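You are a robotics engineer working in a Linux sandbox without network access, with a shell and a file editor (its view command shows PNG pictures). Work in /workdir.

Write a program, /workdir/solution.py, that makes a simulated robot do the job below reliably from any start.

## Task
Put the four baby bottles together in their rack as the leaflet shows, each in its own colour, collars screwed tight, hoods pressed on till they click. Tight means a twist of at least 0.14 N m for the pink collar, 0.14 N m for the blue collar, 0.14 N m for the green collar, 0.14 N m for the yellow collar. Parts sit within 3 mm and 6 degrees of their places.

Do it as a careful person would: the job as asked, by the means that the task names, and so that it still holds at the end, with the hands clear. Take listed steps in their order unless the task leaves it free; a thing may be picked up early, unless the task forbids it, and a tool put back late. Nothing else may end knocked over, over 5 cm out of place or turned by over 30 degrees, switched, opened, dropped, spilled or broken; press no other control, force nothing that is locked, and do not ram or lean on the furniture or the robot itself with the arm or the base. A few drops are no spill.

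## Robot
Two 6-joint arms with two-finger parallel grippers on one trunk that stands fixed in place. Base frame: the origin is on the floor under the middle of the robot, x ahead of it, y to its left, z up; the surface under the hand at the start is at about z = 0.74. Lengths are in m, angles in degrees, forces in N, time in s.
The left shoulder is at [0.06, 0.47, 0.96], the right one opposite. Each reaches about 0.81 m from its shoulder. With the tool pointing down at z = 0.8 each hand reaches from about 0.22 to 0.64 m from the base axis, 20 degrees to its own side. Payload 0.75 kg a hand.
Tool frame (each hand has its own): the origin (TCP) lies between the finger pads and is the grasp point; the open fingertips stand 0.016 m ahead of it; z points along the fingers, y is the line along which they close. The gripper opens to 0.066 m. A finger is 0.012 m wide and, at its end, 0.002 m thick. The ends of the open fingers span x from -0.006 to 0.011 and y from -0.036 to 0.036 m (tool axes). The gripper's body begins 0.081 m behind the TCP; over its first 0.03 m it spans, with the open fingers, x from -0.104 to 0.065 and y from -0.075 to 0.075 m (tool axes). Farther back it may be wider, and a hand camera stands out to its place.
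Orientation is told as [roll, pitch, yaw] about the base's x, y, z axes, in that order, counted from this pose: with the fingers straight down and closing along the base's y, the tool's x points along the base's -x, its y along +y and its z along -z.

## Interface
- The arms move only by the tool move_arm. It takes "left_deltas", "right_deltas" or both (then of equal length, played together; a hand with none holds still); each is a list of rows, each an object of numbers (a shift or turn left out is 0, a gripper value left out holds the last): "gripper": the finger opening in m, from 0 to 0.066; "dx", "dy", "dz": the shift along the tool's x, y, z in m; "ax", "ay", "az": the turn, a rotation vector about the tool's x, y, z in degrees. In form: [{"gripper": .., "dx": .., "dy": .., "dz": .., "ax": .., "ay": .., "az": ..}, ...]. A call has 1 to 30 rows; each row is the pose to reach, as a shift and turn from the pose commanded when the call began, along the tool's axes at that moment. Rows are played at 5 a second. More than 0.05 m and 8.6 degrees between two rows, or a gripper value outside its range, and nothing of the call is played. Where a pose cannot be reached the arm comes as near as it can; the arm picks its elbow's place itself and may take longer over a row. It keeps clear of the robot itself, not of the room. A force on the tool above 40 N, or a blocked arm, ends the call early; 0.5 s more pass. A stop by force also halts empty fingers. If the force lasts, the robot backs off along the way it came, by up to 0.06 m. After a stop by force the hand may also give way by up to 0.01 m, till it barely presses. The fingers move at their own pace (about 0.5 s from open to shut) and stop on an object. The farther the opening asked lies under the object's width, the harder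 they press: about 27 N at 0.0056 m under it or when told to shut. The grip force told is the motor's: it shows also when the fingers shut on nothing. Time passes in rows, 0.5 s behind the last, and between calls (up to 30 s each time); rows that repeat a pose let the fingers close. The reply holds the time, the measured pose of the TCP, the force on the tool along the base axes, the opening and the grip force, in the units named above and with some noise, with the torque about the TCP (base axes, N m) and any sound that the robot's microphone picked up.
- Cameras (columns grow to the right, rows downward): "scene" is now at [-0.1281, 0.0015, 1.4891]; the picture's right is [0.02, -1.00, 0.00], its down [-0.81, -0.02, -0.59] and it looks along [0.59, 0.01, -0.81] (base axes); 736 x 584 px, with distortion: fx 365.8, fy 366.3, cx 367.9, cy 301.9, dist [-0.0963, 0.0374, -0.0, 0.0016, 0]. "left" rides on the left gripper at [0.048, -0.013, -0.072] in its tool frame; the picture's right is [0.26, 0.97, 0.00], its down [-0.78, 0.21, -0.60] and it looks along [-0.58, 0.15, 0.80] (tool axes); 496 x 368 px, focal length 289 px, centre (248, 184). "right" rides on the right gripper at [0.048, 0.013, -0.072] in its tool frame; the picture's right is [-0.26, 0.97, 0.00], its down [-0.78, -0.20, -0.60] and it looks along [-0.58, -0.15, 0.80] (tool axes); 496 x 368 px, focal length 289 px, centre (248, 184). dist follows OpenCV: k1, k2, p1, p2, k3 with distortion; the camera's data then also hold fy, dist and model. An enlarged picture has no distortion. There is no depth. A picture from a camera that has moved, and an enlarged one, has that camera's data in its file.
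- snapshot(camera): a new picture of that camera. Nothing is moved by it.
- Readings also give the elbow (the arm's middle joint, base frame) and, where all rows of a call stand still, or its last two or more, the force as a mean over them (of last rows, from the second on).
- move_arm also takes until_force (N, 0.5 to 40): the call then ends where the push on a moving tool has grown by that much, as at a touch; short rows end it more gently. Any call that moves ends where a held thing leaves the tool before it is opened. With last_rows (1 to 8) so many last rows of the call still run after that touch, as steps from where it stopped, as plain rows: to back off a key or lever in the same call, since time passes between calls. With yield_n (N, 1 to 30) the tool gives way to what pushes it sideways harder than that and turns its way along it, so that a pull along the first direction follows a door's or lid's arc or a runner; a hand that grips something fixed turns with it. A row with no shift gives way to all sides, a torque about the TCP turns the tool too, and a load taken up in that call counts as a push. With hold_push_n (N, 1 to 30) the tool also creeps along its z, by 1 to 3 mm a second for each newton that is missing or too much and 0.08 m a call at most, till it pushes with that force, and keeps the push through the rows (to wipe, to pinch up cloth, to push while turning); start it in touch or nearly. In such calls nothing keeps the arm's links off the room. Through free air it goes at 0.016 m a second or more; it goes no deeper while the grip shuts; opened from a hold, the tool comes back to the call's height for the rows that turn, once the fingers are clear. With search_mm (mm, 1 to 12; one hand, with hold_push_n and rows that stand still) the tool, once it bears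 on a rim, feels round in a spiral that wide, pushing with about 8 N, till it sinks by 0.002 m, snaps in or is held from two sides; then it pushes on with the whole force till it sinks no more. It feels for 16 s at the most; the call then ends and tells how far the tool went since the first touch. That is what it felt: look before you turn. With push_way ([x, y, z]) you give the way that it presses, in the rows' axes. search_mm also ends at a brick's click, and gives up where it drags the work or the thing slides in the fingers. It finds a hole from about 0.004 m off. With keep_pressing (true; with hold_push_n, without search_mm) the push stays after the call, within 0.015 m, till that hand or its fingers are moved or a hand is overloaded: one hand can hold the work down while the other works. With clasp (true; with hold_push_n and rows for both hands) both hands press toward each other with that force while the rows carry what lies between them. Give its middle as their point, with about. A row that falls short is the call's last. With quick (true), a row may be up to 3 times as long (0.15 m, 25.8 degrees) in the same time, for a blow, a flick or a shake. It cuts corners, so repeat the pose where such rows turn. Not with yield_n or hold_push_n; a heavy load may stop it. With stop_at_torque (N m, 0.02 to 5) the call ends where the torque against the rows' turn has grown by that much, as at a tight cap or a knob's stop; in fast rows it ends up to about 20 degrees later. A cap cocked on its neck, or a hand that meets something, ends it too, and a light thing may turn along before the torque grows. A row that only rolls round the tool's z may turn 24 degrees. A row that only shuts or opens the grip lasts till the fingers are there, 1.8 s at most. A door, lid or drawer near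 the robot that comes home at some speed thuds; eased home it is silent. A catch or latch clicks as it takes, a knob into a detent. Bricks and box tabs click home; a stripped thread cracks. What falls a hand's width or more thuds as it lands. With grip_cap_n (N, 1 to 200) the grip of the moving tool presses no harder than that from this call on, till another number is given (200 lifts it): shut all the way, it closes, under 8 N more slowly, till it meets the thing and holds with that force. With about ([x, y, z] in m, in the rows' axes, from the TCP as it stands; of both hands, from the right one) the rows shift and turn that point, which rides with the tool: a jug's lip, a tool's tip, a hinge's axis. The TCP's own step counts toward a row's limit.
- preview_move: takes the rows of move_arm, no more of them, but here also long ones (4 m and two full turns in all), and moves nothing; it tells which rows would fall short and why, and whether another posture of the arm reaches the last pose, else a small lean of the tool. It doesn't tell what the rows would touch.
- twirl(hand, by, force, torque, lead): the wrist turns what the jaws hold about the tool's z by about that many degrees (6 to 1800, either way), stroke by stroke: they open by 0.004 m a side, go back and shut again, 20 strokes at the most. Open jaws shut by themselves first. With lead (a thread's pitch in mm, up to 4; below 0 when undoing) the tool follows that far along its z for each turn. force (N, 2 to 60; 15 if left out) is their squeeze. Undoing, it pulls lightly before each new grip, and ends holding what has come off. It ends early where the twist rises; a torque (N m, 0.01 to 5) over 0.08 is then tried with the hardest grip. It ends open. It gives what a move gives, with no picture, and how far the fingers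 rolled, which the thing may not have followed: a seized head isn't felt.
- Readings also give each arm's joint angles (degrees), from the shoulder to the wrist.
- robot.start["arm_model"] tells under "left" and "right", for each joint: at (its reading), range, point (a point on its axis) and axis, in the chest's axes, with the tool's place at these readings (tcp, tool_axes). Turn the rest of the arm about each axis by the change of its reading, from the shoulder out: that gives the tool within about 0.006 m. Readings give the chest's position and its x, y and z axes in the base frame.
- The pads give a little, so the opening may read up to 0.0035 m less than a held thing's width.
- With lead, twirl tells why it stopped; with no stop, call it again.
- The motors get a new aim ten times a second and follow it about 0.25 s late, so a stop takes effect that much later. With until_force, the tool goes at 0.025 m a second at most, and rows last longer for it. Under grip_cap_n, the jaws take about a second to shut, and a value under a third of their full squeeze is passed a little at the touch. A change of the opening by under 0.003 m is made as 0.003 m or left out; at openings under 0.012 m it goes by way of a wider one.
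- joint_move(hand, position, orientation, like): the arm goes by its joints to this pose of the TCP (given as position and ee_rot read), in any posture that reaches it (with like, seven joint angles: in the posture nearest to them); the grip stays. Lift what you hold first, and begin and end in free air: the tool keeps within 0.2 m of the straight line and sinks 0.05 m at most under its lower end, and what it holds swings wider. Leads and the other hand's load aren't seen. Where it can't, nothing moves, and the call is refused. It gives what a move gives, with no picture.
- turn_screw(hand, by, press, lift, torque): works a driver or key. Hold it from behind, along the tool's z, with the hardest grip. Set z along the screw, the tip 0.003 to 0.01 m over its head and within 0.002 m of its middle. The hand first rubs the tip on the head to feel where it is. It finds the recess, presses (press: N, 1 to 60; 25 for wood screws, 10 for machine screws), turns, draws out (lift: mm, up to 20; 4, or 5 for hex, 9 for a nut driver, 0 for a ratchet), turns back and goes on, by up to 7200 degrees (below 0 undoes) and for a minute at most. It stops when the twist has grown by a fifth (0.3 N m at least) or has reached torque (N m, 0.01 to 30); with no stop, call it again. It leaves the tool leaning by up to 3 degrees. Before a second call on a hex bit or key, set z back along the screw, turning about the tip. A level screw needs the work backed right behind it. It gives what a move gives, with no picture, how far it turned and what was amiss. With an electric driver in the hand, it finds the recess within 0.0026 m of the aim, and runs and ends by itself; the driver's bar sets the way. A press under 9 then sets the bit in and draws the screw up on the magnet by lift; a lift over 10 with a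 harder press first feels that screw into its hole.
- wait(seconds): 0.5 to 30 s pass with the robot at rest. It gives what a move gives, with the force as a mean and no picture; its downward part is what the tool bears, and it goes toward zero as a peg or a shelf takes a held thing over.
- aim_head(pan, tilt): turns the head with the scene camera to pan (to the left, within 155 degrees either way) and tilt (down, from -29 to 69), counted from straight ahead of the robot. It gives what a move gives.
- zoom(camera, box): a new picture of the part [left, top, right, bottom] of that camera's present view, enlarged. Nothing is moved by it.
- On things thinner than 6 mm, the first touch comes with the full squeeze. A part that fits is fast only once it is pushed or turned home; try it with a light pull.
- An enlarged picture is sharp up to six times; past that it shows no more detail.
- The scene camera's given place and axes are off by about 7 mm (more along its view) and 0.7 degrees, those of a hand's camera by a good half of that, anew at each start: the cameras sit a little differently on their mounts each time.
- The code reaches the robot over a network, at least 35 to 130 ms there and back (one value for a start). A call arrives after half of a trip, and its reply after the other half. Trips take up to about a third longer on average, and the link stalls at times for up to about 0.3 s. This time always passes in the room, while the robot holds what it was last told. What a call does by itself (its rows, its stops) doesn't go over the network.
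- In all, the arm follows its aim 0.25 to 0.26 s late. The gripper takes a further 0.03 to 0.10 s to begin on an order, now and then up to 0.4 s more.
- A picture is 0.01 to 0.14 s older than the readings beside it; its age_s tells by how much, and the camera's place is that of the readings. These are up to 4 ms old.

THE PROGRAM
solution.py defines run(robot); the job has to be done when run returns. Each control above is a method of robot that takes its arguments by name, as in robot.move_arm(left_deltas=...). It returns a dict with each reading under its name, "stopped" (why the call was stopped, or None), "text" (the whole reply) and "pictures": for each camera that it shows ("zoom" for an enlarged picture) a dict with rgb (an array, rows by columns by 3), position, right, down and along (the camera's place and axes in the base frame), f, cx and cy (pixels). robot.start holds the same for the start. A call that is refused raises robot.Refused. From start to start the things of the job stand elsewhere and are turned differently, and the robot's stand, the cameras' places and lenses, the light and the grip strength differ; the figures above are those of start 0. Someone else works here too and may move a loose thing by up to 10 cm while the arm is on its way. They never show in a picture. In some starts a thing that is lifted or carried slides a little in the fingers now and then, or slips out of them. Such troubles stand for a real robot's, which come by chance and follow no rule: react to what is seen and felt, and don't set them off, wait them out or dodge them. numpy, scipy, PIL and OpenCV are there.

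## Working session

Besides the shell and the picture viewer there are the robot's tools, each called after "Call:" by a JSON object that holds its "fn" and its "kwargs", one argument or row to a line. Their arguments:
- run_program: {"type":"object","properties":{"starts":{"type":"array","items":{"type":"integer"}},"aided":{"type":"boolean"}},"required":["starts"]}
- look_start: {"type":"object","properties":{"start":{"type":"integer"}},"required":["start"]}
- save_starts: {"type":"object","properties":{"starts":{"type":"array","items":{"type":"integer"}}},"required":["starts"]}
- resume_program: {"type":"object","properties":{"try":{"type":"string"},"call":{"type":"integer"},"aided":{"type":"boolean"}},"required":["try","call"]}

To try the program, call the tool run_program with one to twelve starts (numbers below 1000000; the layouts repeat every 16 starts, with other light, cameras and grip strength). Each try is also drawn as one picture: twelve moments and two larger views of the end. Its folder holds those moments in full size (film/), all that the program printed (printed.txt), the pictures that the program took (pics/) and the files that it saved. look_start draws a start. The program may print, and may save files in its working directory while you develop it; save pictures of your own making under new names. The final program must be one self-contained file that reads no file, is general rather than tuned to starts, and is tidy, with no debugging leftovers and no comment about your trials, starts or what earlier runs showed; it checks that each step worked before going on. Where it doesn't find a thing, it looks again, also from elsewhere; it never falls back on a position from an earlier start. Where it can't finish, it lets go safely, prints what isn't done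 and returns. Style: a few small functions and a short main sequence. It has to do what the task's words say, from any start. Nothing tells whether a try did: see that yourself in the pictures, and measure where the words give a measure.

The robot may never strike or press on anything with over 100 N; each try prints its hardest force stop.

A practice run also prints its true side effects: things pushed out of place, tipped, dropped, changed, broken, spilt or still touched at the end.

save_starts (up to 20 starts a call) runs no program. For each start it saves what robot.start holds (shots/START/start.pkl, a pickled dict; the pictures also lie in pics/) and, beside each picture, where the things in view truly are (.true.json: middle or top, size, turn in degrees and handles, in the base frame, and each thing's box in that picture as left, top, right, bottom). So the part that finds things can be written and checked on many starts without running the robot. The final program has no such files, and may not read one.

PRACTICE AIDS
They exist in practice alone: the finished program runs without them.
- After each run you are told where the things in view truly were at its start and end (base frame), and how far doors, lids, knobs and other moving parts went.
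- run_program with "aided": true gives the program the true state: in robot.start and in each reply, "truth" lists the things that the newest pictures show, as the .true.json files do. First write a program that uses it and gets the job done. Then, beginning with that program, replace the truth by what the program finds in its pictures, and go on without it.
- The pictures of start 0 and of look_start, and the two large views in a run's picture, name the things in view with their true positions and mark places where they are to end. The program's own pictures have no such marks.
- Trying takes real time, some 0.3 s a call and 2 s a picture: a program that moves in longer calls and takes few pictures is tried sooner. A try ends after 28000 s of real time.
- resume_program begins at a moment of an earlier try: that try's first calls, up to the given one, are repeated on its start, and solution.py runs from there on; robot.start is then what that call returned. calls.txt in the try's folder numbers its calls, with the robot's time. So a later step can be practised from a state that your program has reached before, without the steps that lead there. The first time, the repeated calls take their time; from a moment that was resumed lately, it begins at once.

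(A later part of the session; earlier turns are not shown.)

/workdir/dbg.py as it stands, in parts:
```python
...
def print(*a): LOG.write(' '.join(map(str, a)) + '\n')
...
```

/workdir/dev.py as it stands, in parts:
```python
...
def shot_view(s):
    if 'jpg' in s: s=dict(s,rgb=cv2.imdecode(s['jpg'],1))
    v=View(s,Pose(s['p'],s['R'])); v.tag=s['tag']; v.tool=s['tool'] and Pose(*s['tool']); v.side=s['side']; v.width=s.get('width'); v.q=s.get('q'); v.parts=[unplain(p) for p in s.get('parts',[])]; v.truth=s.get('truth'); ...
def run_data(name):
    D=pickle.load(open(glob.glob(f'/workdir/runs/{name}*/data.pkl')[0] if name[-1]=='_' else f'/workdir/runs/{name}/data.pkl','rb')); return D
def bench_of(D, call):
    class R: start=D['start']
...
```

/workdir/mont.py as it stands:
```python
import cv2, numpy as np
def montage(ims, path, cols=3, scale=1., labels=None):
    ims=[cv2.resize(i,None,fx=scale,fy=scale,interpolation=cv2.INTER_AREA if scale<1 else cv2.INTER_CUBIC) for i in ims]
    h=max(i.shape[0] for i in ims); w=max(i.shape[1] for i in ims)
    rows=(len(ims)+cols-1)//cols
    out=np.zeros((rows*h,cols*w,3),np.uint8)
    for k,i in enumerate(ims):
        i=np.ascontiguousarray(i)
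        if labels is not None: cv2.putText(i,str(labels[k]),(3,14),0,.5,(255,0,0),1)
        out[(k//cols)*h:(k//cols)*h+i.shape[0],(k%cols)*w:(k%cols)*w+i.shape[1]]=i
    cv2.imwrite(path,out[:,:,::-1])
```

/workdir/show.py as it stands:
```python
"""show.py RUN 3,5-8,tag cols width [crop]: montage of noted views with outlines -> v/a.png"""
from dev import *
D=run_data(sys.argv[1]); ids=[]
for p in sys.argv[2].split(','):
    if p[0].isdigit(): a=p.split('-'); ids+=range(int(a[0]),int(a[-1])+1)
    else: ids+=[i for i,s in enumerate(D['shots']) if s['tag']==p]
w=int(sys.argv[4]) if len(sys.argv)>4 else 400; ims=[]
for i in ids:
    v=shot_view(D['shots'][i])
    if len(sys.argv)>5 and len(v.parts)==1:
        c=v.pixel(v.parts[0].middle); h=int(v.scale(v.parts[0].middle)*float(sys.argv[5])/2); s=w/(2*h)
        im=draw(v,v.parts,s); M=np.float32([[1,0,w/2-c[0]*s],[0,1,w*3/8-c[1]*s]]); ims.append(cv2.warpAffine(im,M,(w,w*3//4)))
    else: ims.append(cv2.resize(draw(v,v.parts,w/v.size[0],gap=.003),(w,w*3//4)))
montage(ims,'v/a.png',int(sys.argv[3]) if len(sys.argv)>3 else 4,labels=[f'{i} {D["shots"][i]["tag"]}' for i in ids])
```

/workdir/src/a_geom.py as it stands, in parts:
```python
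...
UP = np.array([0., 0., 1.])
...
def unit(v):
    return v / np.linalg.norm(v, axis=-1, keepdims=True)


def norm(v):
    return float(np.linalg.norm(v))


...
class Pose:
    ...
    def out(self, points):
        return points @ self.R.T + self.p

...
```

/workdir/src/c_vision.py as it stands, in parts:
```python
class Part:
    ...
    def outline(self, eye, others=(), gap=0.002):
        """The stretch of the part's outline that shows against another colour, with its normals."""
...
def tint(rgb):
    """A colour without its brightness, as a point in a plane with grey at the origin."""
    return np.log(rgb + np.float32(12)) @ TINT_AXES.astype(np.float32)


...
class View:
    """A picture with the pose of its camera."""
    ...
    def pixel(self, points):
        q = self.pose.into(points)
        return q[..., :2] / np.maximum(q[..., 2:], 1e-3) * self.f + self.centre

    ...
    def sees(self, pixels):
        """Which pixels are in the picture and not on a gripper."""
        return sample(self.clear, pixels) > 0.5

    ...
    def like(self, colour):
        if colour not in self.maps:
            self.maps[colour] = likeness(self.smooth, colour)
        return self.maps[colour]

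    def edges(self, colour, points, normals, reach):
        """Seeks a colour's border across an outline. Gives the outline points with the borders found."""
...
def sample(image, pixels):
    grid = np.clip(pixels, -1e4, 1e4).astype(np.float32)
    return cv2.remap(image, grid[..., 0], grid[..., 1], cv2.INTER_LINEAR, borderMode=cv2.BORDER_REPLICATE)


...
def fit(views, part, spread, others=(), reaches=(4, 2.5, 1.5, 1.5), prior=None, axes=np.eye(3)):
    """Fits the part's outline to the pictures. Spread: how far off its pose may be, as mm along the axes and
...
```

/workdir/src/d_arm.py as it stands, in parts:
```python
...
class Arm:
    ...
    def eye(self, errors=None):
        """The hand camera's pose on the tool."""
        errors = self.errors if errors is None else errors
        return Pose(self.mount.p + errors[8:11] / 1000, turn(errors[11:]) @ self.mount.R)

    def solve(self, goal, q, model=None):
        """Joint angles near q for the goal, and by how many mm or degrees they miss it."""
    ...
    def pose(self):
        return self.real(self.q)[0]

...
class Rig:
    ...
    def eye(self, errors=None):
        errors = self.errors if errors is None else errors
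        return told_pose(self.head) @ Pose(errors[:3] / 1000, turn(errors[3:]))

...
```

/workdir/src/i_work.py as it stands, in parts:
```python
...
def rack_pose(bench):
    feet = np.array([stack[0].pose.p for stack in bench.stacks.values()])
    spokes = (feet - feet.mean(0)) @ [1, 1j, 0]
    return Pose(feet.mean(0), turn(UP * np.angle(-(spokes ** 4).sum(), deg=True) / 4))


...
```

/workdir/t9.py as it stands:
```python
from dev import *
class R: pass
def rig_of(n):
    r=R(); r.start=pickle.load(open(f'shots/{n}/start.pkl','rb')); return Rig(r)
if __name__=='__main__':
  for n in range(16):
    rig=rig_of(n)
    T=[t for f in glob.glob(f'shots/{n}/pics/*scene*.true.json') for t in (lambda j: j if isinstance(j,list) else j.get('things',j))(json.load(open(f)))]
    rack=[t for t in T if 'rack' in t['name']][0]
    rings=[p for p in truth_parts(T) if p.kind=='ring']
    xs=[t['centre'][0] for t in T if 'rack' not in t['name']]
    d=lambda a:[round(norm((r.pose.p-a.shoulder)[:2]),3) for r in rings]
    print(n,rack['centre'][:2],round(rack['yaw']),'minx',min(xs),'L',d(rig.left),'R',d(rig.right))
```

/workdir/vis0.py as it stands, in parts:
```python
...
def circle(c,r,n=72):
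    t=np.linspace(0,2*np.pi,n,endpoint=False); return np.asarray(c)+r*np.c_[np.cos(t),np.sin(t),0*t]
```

View /workdir/v/a.png

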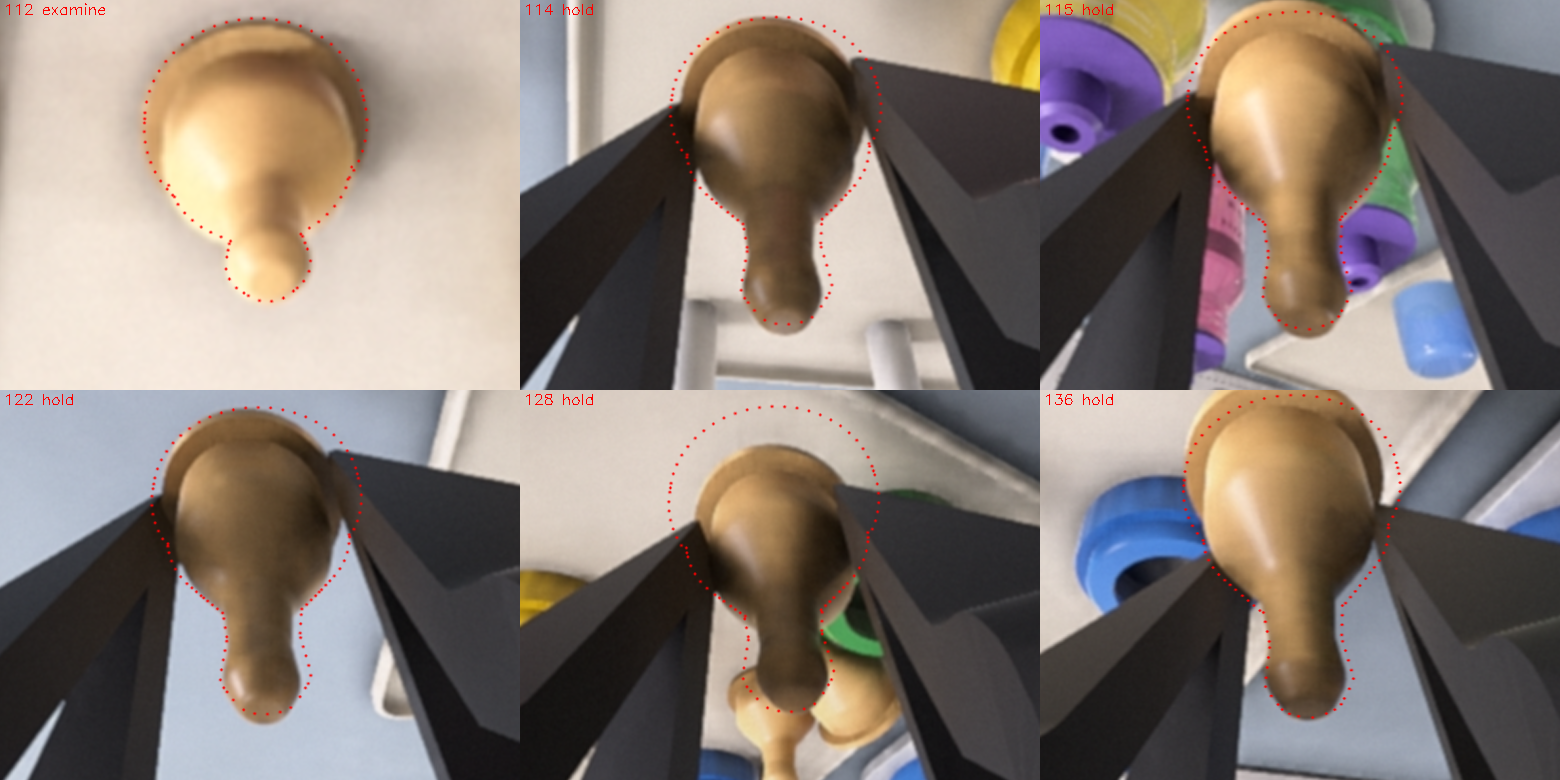

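```bash
cd /workdir && cat > t12.py <<'EOF'
from dev import *
import copy
def squashed(view, part, s):
    S=part.pose.R@np.diag(s)@part.pose.R.T; c=part.pose.out(UP*.02); v=copy.copy(view)
    v.pose=Pose(c+np.linalg.solve(S,view.pose.p-c),S@view.pose.R); return v
for run in ('018_start0','018_start13','018_start10'):
    D=run_data(run)
    for i,s in enumerate(D['shots']):
        if s['tag']=='hold' and s['parts'][0][0]=='teat' and D['shots'][i-1]['tag']=='at':
            v=shot_view(s); p=v.parts[0]; best=[]
            for sy,sx,sz in itertools.product((.75,.8,.85,.9,.95),(1,1.05,1.1),(1,1.05,1.1)):
                w=squashed(v,p,[sx,sy,sz]); f,sh,_=fit([w],p,[4,2,4,1,3],(),(5,3,1.5,1.5),axes=p.pose.R)
                pts,n=f.outline(w.pose.p,(),.001); q,e,a=w.edges('teat',pts,n,3); r=((w.pixel(q)-e)*a).sum(1)
                best.append((round(float(np.mean(np.minimum(abs(r),2))),2),sy,sx,sz,round(sh,2),p.pose.R.T@(f.pose.p-p.pose.p)*1000))
            print(run,i,s['width'],*sorted(best,key=lambda b:b[0])[:2])
EOF
python3 t12.py; cat > t13.py <<'EOF'
from t9 import *
ims=[]
for n in (0,3,7,13):
    rig=rig_of(n)
    for arm in rig.arms:
        pic=rig.robot.start['pictures'][arm.side]; v=View(pic,arm.mount)
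        for side in (-1,1):
            c=v.pixel(np.array([0.003,side*.034,.016])); M=np.float32([[5,0,100-c[0]*5],[0,5,100-c[1]*5]])
            im=cv2.warpAffine(np.clip(v.rgb*1.5,0,255).astype(np.uint8),M,(200,200),flags=cv2.INTER_CUBIC)
            for x,col in ((-.006,(0,255,0)),(.006,(255,0,0)),(.011,(0,0,255))):
                u=v.pixel(np.array([x,side*.033,.016])); cv2.circle(im,tuple(int(a) for a in (u-c)*5+100),2,col,-1)
            ims.append(im)
montage(ims,'v/a.png',8)
EOF
python3 t13.py
```

```text
018_start0 94 0.0245 (0.44, 0.9, 1.05, 1.05, np.float64(0.77), array([ 1.41, -0.66, -0.5 ])) (0.44, 0.9, 1.1, 1.05, np.float64(0.76), array([ 2.38, -0.91, -1.13]))
018_start0 102 0.0257 (0.57, 0.95, 1.1, 1.1, np.float64(0.71), array([ 5.12, -1.42, -4.47])) (0.62, 0.9, 1, 1.05, np.float64(0.73), array([ 1.06, -0.51, -1.42]))
018_start0 110 0.0255 (0.51, 0.9, 1.05, 1, np.float64(0.85), array([-0.03,  0.12,  0.68])) (0.51, 0.95, 1.1, 1.1, np.float64(0.83), array([ 5.68, -1.15, -2.27]))
018_start0 118 0.0245 (0.41, 0.9, 1.05, 1, np.float64(0.85), array([ 0.62, -0.57,  0.06])) (0.43, 0.9, 1.1, 1, np.float64(0.83), array([ 1.23, -0.7 , -0.12]))
018_start13 114 0.029 (0.6, 0.85, 1.05, 1.05, np.float64(0.84), array([ 1.  , -0.59,  0.8 ])) (0.61, 0.9, 1.1, 1.1, np.float64(0.85), array([ 3.76, -1.32, -2.15]))
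018_start13 122 0.0286 (0.51, 0.85, 1.05, 1.05, np.float64(0.91), array([ 1.59, -1.17,  0.07])) (0.52, 0.9, 1.1, 1.1, np.float64(0.89), array([ 4.32, -1.89, -2.84]))
018_start13 128 0.0238 (0.79, 0.9, 1.1, 1, np.float64(0.6), array([10.88, -1.48, -5.64])) (0.8, 0.95, 1.1, 1, np.float64(0.56), array([11.86, -1.41, -7.07]))
018_start13 136 0.0231 (0.52, 0.85, 1.05, 1, np.float64(0.88), array([-4.42,  0.23,  2.42])) (0.54, 0.9, 1.1, 1.1, np.float64(0.87), array([-0.25, -0.84, -0.83]))
018_start13 147 0.0334 (0.97, 0.95, 1.1, 1.05, np.float64(0.44), array([-1.88, -0.93,  5.89])) (0.97, 0.95, 1.1, 1.1, np.float64(0.4), array([-1.44, -0.74,  5.47]))
018_start10 115 0.024 (0.78, 0.9, 1.1, 1, np.float64(0.53), array([ 2.46, -0.39, -2.6 ])) (0.8, 0.9, 1.05, 1.05, np.float64(0.51), array([ 2.36, -0.57, -2.08]))
018_start10 123 0.0248 (0.67, 0.9, 1.1, 1.1, np.float64(0.8), array([ 5.18, -0.99, -6.14])) (0.69, 0.9, 1.05, 1.1, np.float64(0.79), array([ 4.2 , -0.51, -4.76]))
018_start10 131 0.025 (0.37, 0.9, 1.1, 1.1, np.float64(0.96), array([ 4.48, -2.51, -3.89])) (0.39, 0.85, 1.05, 1, np.float64(0.96), array([ 0.65, -1.08, -0.06]))
018_start10 139 0.024 (0.58, 0.9, 1.05, 1.05, np.float64(0.74), array([ 1.89, -1.12, -1.37])) (0.59, 0.85, 1, 1, np.float64(0.75), array([-2.27,  0.  ,  1.35]))
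```

View /workdir/v/a.png

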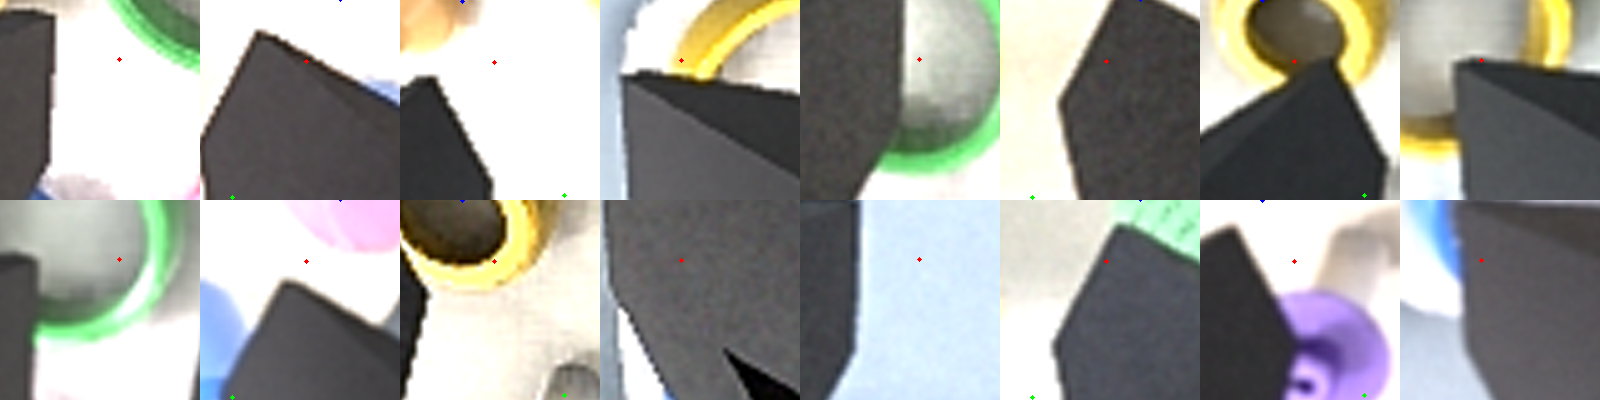

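```bash
cd /workdir && cat > t13.py <<'EOF'
from t9 import *
def tips(arm, grey, view):
    found=[]
    for side in (-1,1):
        corner=np.array([0.006,side*0.033,0.016]); px=view.pixel(corner)
        way=unit(unit(px-view.pixel(corner-[0.01,0,0]))+unit(px-view.pixel(corner+[0.002,side*.004,-0.01])))
        x0,y0=(px-35).astype(int); win=grey[y0:y0+70,x0:x0+70]
        _,m=cv2.threshold(win,0,1,cv2.THRESH_BINARY_INV+cv2.THRESH_OTSU)
        m=(win<np.percentile(win,8)+45).astype(np.uint8)
        n,lab,st,_=cv2.connectedComponentsWithStats(cv2.morphologyEx(m,cv2.MORPH_OPEN,np.ones((2,2))))
        pts=np.argwhere(lab==1+st[1:,4].argmax())[:,::-1]+[x0,y0]
        found.append(pts[np.argsort(pts@way)[-2:]].mean(0))
    return np.array(found)
out={'left':[],'right':[]}
for n in range(16):
    rig=rig_of(n)
    for arm in rig.arms:
        pic=rig.robot.start['pictures'][arm.side]; v=View(pic,arm.mount); t=tips(arm,v.rgb.max(2).astype(np.uint8),v)
        from scipy.optimize import least_squares
        r=least_squares(lambda d:(v.pixel(np.array([[.006,-.033,.016],[.006,.033,.016]])+d/1000)-t).ravel(),np.zeros(3)); out[arm.side].append(np.r_[r.x,abs(r.fun).max()])
for s in out:
    o=np.array(out[s]); print(s); print(o.T); k=o[:,3]<2; print(o[k].mean(0),o[k].std(0))
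for run in ('018_start0','018_start5','018_start13','018_start10'):
    D=run_data(run); b=bench_of(D,min(D['states']))
    for arm in b.rig.arms:
        V=[shot_view(s) for s in D['shots'] if s['tag']=='cal' and s['side']==arm.side]
        g=np.sort([v.rgb.max(2) for v in V],0)[-2].astype(np.uint8); v=V[0]; v.pose=arm.eye(); t=tips(arm,g,v)
        r=least_squares(lambda d:(v.pixel(np.array([[.006,-.033,.016],[.006,.033,.016]])+d/1000)-t).ravel(),np.zeros(3)); print(run,arm.side,arm.errors[8:],r.x,r.fun)
EOF
python3 t13.py
```

```text
left
[[  1.41  -1.98   7.24   6.12  -2.86  -3.14 -12.91   5.44   1.69   3.96  -0.81  -2.42  -3.81   4.6    8.64   6.93]
 [ -3.89   0.73  -6.15  -1.87  -3.43  -5.09   9.34  -4.52   4.91   6.08   5.72   1.16   2.71  -2.4   -6.2    2.07]
 [ -0.32  -4.64  -6.22  -1.36  -4.58  -2.74  18.19  -5.76  12.64  10.29  -0.56   2.65   0.52  -4.72  -7.6   -3.43]
 [  0.71   1.17  16.2    1.66   0.56   0.4    3.35  14.09  22.88  19.72   0.74   0.75   1.15   0.13  11.31   5.45]]
[-0.32 -0.71 -1.75  0.81] [3.38 3.32 2.46 0.43]
right
[[ 0.62 -0.08  0.6  -0.2   3.38  4.44  2.66  9.65  1.72  7.58  1.16  4.04  3.38  5.93 -1.7   4.33]
 [-3.67 -2.73  0.31 -0.31 -0.84  0.56 -0.13 -4.29 -1.43 -2.63 -7.18 -0.19 -1.6  -0.76 -1.86  2.74]
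 [-2.33  3.95  5.86  4.71  1.52  4.03 -2.63 -2.67  1.12 -2.13  3.44  8.77 -1.06 -3.38  3.87 -2.25]
 [ 0.15  1.43  1.43  6.74  1.1   3.83  0.63  1.71  0.28  0.79  2.14 15.69  0.44  4.66  1.08  0.08]]
[ 2.92 -1.47  0.3   0.83] [3.19 1.88 2.98 0.53]
018_start0 left [ 2.5   4.12 -1.23  0.03 -0.31 -0.02] [ 3.44  0.18 -1.75] [-0.15  0.59  0.16 -0.66]
018_start0 right [ 2.66  4.53  0.27  0.05 -0.08 -0.06] [ 2.89  0.93 -1.69] [-0.03 -0.12  0.02  0.1 ]
018_start5 left [ 5.94  5.67 -0.99  0.1   0.35 -0.03] [ 3.58  0.52 -4.25] [-0.13  0.55  0.14 -0.61]
018_start5 right [ 0.67  0.67 -6.89 -0.12 -0.03 -0.01] [ 3.41  0.97 -2.58] [ 0.04  0.16 -0.04 -0.14]
018_start13 left [ 0.32  2.06  8.06 -0.18 -0.92 -0.07] [3.65 0.   2.5 ] [-0.14  0.57  0.16 -0.65]
018_start13 right [-1.36  1.24  5.5  -0.06  0.01 -0.03] [3.24 0.12 2.68] [-0.18 -0.74  0.16  0.66]
018_start10 left [ 2.77 -5.86 -0.91 -0.04  0.52  0.07] [ 2.73 -0.13 -1.12] [-0.19  0.8   0.21 -0.89]
018_start10 right [ 1.61  8.44 -6.41 -0.08  0.14 -0.01] [ 2.55  1.24 -1.86] [-0.58 -2.34  0.52  2.12]
```

```bash
cd /workdir && sed -n '76,135p;172,186p' runs/018_start10/log.txt | grep -v "plan\|above\|==" | cut -c1-170; python3 show.py 018_start10 64,68,90,92,113,128,144,145 4 400 .12
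```

```text
246s c178 #60 examine vent (0 0.752 1.00 1.00) (0 0.752 1.00 1.00) (0 0.751 1.00 0.91) (72 0.751 0.51 0.56) [0.9 1.5 -1.9]  | T d=[8.6 -2.8 -1.9] tilt 0
252s c184 #61 at  [-0.6 -0.4 1.5] [1.2 -0.5 2.8] 
255s c187 #62 hold vent 0.53 [0.210 0.246 0.020] 0.42 [-12.5 0.0 -2.1] [0.0 15.8 0.0] 0.0135  | T d=[7.9 -3.3 -1.9] tilt 1
259s c189 #63 hold vent 0.75 [0.044 -0.215 0.180] 0.74 [0.158 -0.451 0.132] [-0.709 -0.128 0.000] 0.0135  | T d=[8.4 0.4 0.7] tilt 1
259s c189 #64 locate green bottle 0.54 0.43 [-2.8 -6.4 1.6]  | T d=[4.9 -3.2 1.6] tilt 0
266s c196 #66 down vent [0.9 0.3 4.1] [0.9 0.9 8.7]  | T d=[10.6 3.0 -1.6] tilt 10
269s c197  rocked vent [0.0 -0.2 2.8] [7.2 6.3 2.4] 
274s c202 #67 seat vent 0.74 0.7 [-2.9 -10.2 2.0] 16.8  | T d=[10.2 1.1 -3.9] tilt 19
Trouble: the vent sits askew.
280s c209 #70 survey  16 of 15 2 
287s c211 #71 examine vent (23 0.809 0.96 1.00) [-3.4 -2.7 2.0]  | T d=[6.8 -1.6 -1.9] tilt 19
293s c217 #72 at  [0.565 -0.200 0.605] [8.3 9.2 -1.3] 
297s c220 #73 hold vent 0.7 [1.0 1.1 1.8] 0.84 [2.6 1.1 2.5] [0.5 -3.3 -0.0] 0.0135  | T d=[6.6 -2.0 -0.7] tilt 18
300s c222 #74 hold vent 0.85 [0.035 0.035 0.015] 0.87 [0.226 0.098 0.219] [0.128 -1.218 -0.000] 0.0135  | T d=[9.1 1.5 0.6] tilt 2
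300s c222 #75 locate green bottle 0.75 0.83 [-0.1 0.8 1.6]  | T d=[5.7 -1.3 1.6] tilt 0
309s c230 #77 down vent [-0.040 0.501 0.468] [1.6 0.4 5.1]  | T d=[7.7 1.2 -0.2] tilt 2
313s c235 #78 seat vent 1 0.92 [1.7 1.1 -0.2] 3.2  | T d=[8.4 0.9 -0.9] tilt 0
317s c237 #79 examine vent (0 0.751 1.00 1.00) (0 0.751 1.00 1.00) (0 0.751 1.00 0.85) (69 0.750 0.37 0.52) [-1.5 0.8 -2.9]  | T d=[7.1 -4.0 -2.9] tilt 0
323s c243 #80 at  [0.796 0.979 0.907] [-9.1 -1.7 0.9] 
326s c246 #81 hold vent 0.63 [0.256 0.140 0.474] 0.6 [0.920 0.110 0.364] [-0.141 -0.842 0.000] 0.0138  | T d=[6.5 -4.3 -1.8] tilt 1
330s c248 #82 hold vent 0.73 [-0.147 -0.206 0.136] 0.71 [0.471 -0.529 0.032] [-0.741 -0.833 -0.000] 0.0138  | T d=[7.7 1.0 0.6] tilt 1
330s c248 #83 locate blue bottle 0.5 0.49 [2.0 3.6 0.6]  | T d=[9.2 2.3 0.6] tilt 0
340s c257 #85 down vent [-0.096 -1.299 0.041] [-6.1 -7.3 3.3]  | T d=[7.1 1.0 -0.7] tilt 0
344s c262 #86 seat vent 1 0.95 [-0.0 -2.9 0.7] 3.1  | T d=[7.4 0.6 0.0] tilt 0
349s c264 #87 examine vent (0 0.752 1.00 1.00) (0 0.752 1.00 1.00) (0 0.751 1.00 0.85) (72 0.750 0.45 0.56) [-0.7 -0.5 -2.5]  | T d=[6.7 -3.7 -2.5] tilt 0
354s c269 #88 at  [-0.628 0.299 -0.173] [-0.5 -0.5 2.1] 
357s c272 #89 hold vent 0.71 [0.378 0.066 0.864] 0.69 [-0.250 -0.201 1.232] [-0.789 0.597 0.000] 0.0135  | T d=[5.8 -3.1 -1.0] tilt 0
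361s c274 #90 hold vent 0.78 [0.015 -0.221 0.126] 0.82 [0.084 -0.548 0.160] [-0.890 0.028 0.000] 0.0135  | T d=[8.5 2.6 2.3] tilt 0
361s c274 #91 locate pink bottle 0.53 0.55 [-0.7 -2.4 2.6]  | T d=[7.1 -0.4 2.6] tilt 0
370s c283 #93 down vent [-0.1 -0.9 1.5] [0.8 1.4 4.7]  | T d=[8.0 1.6 0.8] tilt 1
375s c288 #94 seat vent 1 0.94 [1.6 1.0 1.3] 1.5  | T d=[8.5 2.2 0.6] tilt 0
379s c290 #95 examine vent (0 0.736 0.96 0.98) (0 0.738 0.97 0.55) (0 0.736 0.96 0.98) (70 0.749 0.49 0.81) [-1.0 -1.5 -6.5]  | T d=[6.6 -4.4 -3.5] tilt 0
383s c294 #96 at  [-0.501 -0.986 -1.172] [0.8 0.2 2.4] 
Trouble: the fingers shut to 0.0248 m, not on the vent.
394s c304 #99 survey  13 of 13 5 
399s c306 #100 examine vent (70 0.745 0.93 0.86) (0 0.752 0.23 0.32) (0 0.745 0.23 0.37) (70 0.745 0.93 0.85) [-5.2 0.6 -0.8]  | T d=[6.1 -5.8 -2.3] tilt 71
404s c311 #101 at  [-0.400 -0.103 -1.222] [9.1 -1.9 -3.6] 
408s c314 #102 hold vent 0.9 [0.250 0.957 -0.718] 0.93 [0.230 1.161 -0.648] [0.880 0.471 -0.000] 0.036  | T d=[7.1 -5.5 -1.3] tilt 69
408s c314  meeting vent 17.5 [42.7 24.6 75.6 57.3 64.1 103.6] [47.1 11.0 87.3 33.2 49.5 -38.2] 
413s c316 #103 hold vent 0.91 [0.186 0.201 0.284] 0.92 [0.172 0.442 0.519] [0.570 0.500 -0.000] 0.036  | T d=[7.1 0.5 1.1] tilt 25
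418s c319 #104 offered vent 0.9 [1.7 -5.3 -2.4] [-2.5 -1.9 0.9]  | T d=[7.8 -3.8 -2.1] tilt 25
420s c321 #105 offered vent 0.87 [-0.4 -2.5 -1.6] [-0.566 0.001 0.003]  | T d=[6.8 -1.7 -0.8] tilt 25
424s c325 #106 at  [-0.769 0.579 0.415] [0.6 -0.2 2.9] 
434s c331 #107 hold vent 0.92 [-0.682 -0.091 0.295] 0.95 [-0.433 -0.055 0.584] [0.120 -1.099 -0.000] 0.0135  | T d=[6.8 -1.3 0.8] tilt 26
436s c333 #108 hold vent 0.86 [0.107 0.026 0.282] 0.86 [0.192 0.109 0.426] [0.301 -0.312 0.000] 0.0135  | T d=[6.5 -0.8 0.3] tilt 0
547s c424 #137 examine teat (0 0.744 0.71 0.64) [1.4 2.6 0.5]  | T d=[8.6 0.6 -0.5] tilt 0
553s c429 #138 at  [-1.5 0.4 0.7] [1.5 0.5 3.0] 
557s c432 #139 hold teat 0.35 [3.2 0.5 -1.7] 0.5 [7.1 -0.6 -5.2] [0.540 1.181 0.000] 0.024  | T d=[10.9 1.2 -1.6] tilt 1
561s c434 #140 hold teat 0.51 [-0.083 -0.059 0.335] 0.52 [-1.099 -0.081 0.705] [0.3 3.2 -0.0] 0.024  | T d=[12.8 4.3 -3.0] tilt 1
561s c434 #141 locate vent 0.72 0.93 [2.7 -0.1 0.2]  | T d=[9.2 -0.1 -0.5] tilt 0
568s c443 #143 down teat [1.3 -0.5 0.7] [3.0 0.3 8.9]  | T d=[14.5 6.4 -4.0] tilt 23
573s c448 #144 seat teat 0.61 0.33 [-5.3 -2.8 -0.3] 10.3  | T d=[1.060 -0.703 -0.382] tilt 0
Trouble: the teat sits askew.
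581s c455 #147 survey  9 of 8 5 
587s c457 #148 examine teat (11 0.850 0.39 0.58) [2.8 1.1 0.6]  | T d=[3.8 0.4 0.2] tilt 0
Trouble: the teat is not where it was.
594s c464 #151 survey  9 of 9 5 
```

View /workdir/v/a.png

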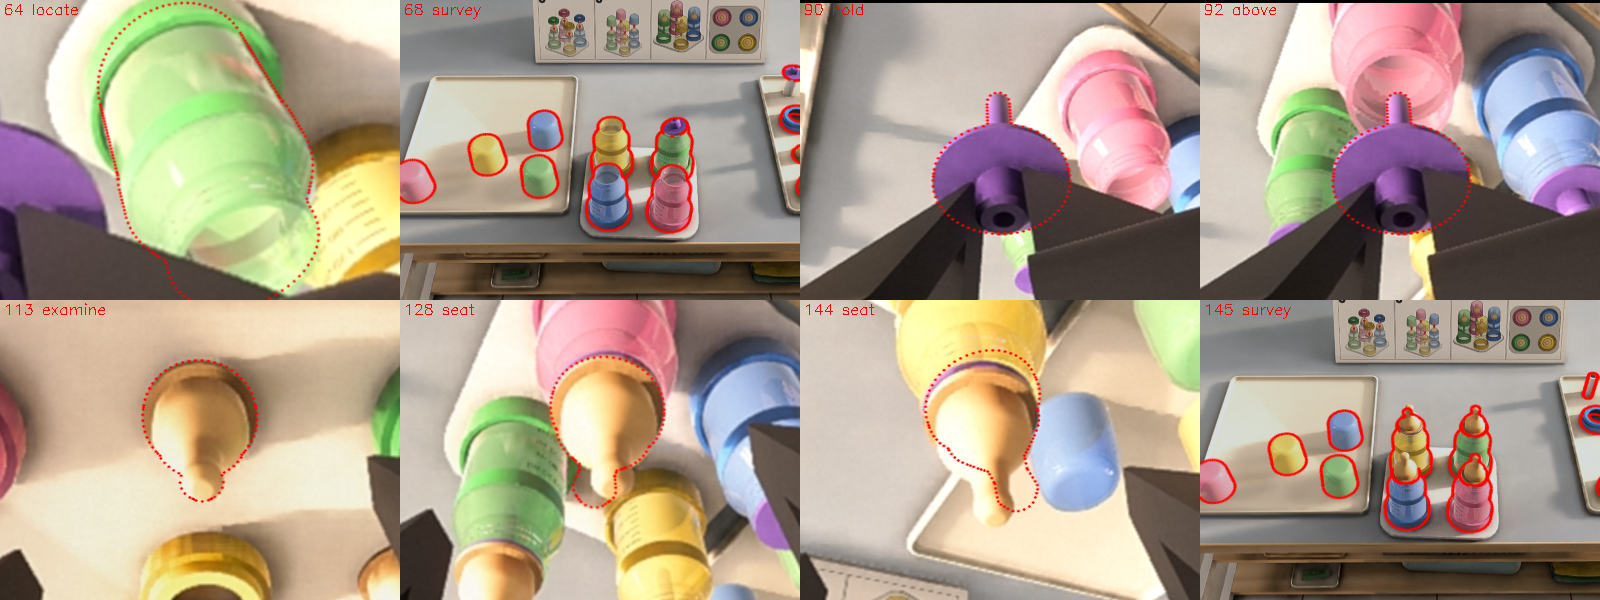

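```bash
cd /workdir
cat > t14.py <<'EOF'
from dev import *
def pol(t): return f'{np.degrees(np.arctan2(t[1],t[0])):5.0f}/{norm(t):.2f}'
for run in ('018_start0','018_start13','018_start10','018_start5'):
    D=run_data(run)
    for i,s in enumerate(D['shots']):
        if s['tag'] in('examine','seat') and s['parts'][0][0]=='teat' and i<146:
            v=shot_view(s); p=v.parts[0]; pts,n=p.outline(v.pose.p)
            a,b=(sample(v.smooth,v.pixel(pts+k*n)[None])[0] for k in (-.002,.003)); ta,tb=tint(a),tint(b)
            print(run,i,s['tag'],'in',pol(np.median(ta,0)),np.percentile(np.linalg.norm(ta,axis=1),[10,90]),np.median(a,0),'out',pol(np.median(tb,0)),np.percentile(np.linalg.norm(tb,axis=1),[10,90]),np.median(b,0))
    b=bench_of(D,min(D['states'])); r=rack_pose(b)
    for side in (None,'left','right'):
        o=[]
        for s in D['shots'][:22]:
            if s['side']==side:
                v=shot_view(s); px=v.pixel(r.out(np.array([[0,0,0],[.01,0,0],[0,.01,0],[-.01,0,0],[0,-.01,0],[.075,0,0],[-.075,0,0],[0,.075,0],[0,-.075,0]])))
                k=v.sees(px[None])[0]
                if k.sum()>4: o.append(np.median(sample(v.smooth,px[None])[0][k],0))
        print('   plate',side,[pol(tint(x)) for x in o],np.median(o,0))
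EOF
python3 t14.py
```

```text
018_start0 92 examine in    69/0.41 [0.32 0.44] [198.03 157.93 105.44] out    65/0.08 [0.07 0.1 ] [212.65 202.75 188.64]
018_start0 99 seat in    69/0.42 [0.35 0.46] [177.79 138.53  88.07] out    21/0.07 [0.04 0.42] [150.49 112.98 112.17]
018_start0 100 examine in    69/0.40 [0.32 0.44] [194.84 152.54 100.1 ] out    66/0.08 [0.07 0.12] [212.26 201.49 188.36]
018_start0 107 seat in    68/0.41 [0.32 0.46] [185.7  146.34  95.16] out  -120/0.10 [0.1  0.39] [158.75 171.37 187.04]
018_start0 108 examine in    69/0.37 [0.29 0.4 ] [187.52 153.05 105.94] out  -118/0.10 [0.09 0.11] [168.98 182.44 198.14]
018_start0 115 seat in    69/0.43 [0.38 0.47] [176.47 138.97  87.95] out  -121/0.09 [0.07 0.23] [126.17 146.02 143.94]
018_start0 116 examine in    68/0.38 [0.26 0.43] [186.87 147.46  95.86] out    66/0.06 [0.05 0.49] [212.81 204.99 195.04]
018_start0 123 seat in    68/0.42 [0.38 0.47] [183.37 143.95  90.95] out  -120/0.09 [0.07 0.28] [157.38 163.17 175.37]
   plate None ['  -90/0.03', '  -78/0.03', '  -91/0.03', '  -83/0.03'] [223.21 222.1  231.81]
   plate left ['   31/0.04', '   23/0.05', '   24/0.04', '   23/0.03'] [232.01 219.94 220.44]
   plate right ['   38/0.03', '  -62/0.02', '  -15/0.03'] [226.16 223.47 229.24]
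018_start13 107 examine in    66/0.39 [0.2  0.44] [211.01 165.73 116.76] out  -110/0.08 [0.07 0.09] [167.17 174.12 188.09]
018_start13 112 examine in    67/0.42 [0.21 0.46] [205.5  160.25 108.4 ] out    57/0.09 [0.08 0.12] [212.94 196.   183.84]
018_start13 119 seat in    63/0.35 [0.26 0.45] [194.43 133.54 130.04] out    28/0.09 [0.05 0.39] [160.63 135.96 121.09]
018_start13 120 examine in    66/0.39 [0.21 0.43] [192.43 151.04 105.56] out  -110/0.09 [0.07 0.09] [152.43 158.63 172.  ]
018_start13 126 examine in    68/0.39 [0.25 0.45] [188.72 143.31  94.89] out    60/0.09 [0.08 0.13] [211.16 196.92 183.3 ]
018_start13 133 seat in    66/0.41 [0.27 0.47] [192.23 146.64  95.82] out  -110/0.09 [0.05 0.36] [152.5  163.88 181.48]
018_start13 134 examine in    67/0.46 [0.31 0.6 ] [170.81 129.93  82.93] out    54/0.08 [0.07 0.43] [194.79 177.13 166.64]
018_start13 141 seat in    67/0.38 [0.08 0.43] [160.48 157.35 109.1 ] out  -113/0.08 [0.06 0.22] [140.71 152.91 155.97]
018_start13 145 examine in    69/0.38 [0.28 0.41] [163.6  131.57  89.95] out  -100/0.05 [0.04 0.57] [161.57 162.64 134.42]
   plate None ['   87/0.01', '  -61/0.02', ' -101/0.04', ' -106/0.04'] [183.69 185.06 189.84]
   plate left [' -109/0.05', ' -111/0.03', ' -112/0.05', ' -104/0.05', ' -107/0.05'] [202.11 207.23 216.19]
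   plate right ['   91/0.09', '    0/0.03', '   17/0.02', '    3/0.03', '   77/0.20'] [198.54 190.   194.22]
018_start10 113 examine in    70/0.53 [0.08 0.63] [192.9  140.81  81.5 ] out    61/0.21 [0.17 0.27] [213.97 182.94 153.27]
018_start10 120 seat in    68/0.48 [0.03 0.59] [251.87 195.03 113.19] out    64/0.08 [0.07 0.28] [216.72 207.45 189.25]
018_start10 121 examine in    69/0.46 [0.04 0.59] [251.67 196.55 125.62] out    65/0.21 [0.16 0.26] [249.22 216.56 178.99]
018_start10 128 seat in    66/0.46 [0.11 0.62] [230.73 162.11 103.73] out    56/0.19 [0.09 0.58] [195.15 149.33 132.39]
018_start10 129 examine in    66/0.44 [0.16 0.58] [249.41 190.17 126.9 ] out    52/0.05 [0.04 0.06] [208.45 198.4  194.19]
018_start10 136 seat in    68/0.53 [0.11 0.62] [241.76 175.41  99.08] out    76/0.18 [0.13 0.31] [171.58 165.34 151.05]
018_start10 137 examine in    69/0.53 [0.   0.64] [231.46 157.95  95.05] out    74/0.16 [0.03 0.28] [248.79 223.47 182.99]
018_start10 144 seat in    72/0.40 [0.04 0.64] [236.37 196.08 127.63] out    82/0.11 [0.05 0.51] [235.32 217.43 196.95]
   plate None ['   66/0.25', '   54/0.09'] [167.08 149.16 131.24]
   plate left ['   69/0.09', '   53/0.11', '   51/0.13', '   60/0.12', '   55/0.08', '   48/0.07'] [219.45 202.69 190.86]
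   plate right ['   53/0.13', '   54/0.14', '   56/0.16', '   57/0.13', '   52/0.11'] [204.57 181.98 168.35]
018_start5 104 examine in    67/0.41 [0.31 0.46] [195.59 154.32 103.44] out  -116/0.05 [0.04 0.06] [162.47 167.72 175.83]
018_start5 109 examine in    67/0.41 [0.31 0.45] [180.74 141.46  94.25] out  -116/0.05 [0.04 0.06] [148.75 153.82 160.65]
018_start5 116 seat in    69/0.46 [0.38 0.53] [177.92 133.35  87.45] out    53/0.07 [0.05 0.49] [157.47 145.89 137.75]
   plate None ['   24/0.03', '   37/0.04'] [216.26 206.26 206.06]
   plate left ['   66/0.06', '  -76/0.02', '  -86/0.01', '  -60/0.02', ' -117/0.03', '  164/0.12'] [218.61 216.88 222.17]
   plate right ['  -14/0.01', '   47/0.05', '   43/0.04', '   45/0.04', '   48/0.04', '   72/0.43'] [210.48 201.09 197.33]
```

```bash
cd /workdir && python3 show.py 018_start13 154,156,153,119 2 700; python3 - <<'EOF'
from dev import *
D=run_data('018_start13'); print([ (p[0],p[2].round(3),round(Pose(p[2],p[3]).lean)) for p in D['shots'][156]['parts'] if p[0] in ('teat','holder')])
EOF
```

```text
[('teat', array([ 0.66, -0.08,  0.74]), 0), ('holder', array([ 0.53, -0.21,  0.74]), 0), ('holder', array([ 0.52, -0.13,  0.74]), 0), ('holder', array([ 0.45, -0.22,  0.74]), 0), ('holder', array([ 0.53, -0.3 ,  0.74]), 0), ('holder', array([ 0.53, -0.21,  0.74]), 0), ('holder', array([ 0.52, -0.13,  0.74]), 0), ('holder', array([ 0.45, -0.22,  0.74]), 0), ('teat', array([ 0.32, -0.02,  0.85]), 0), ('teat', array([0.32, 0.07, 0.85]), 0), ('teat', array([ 0.41, -0.02,  0.85]), 0)]
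```

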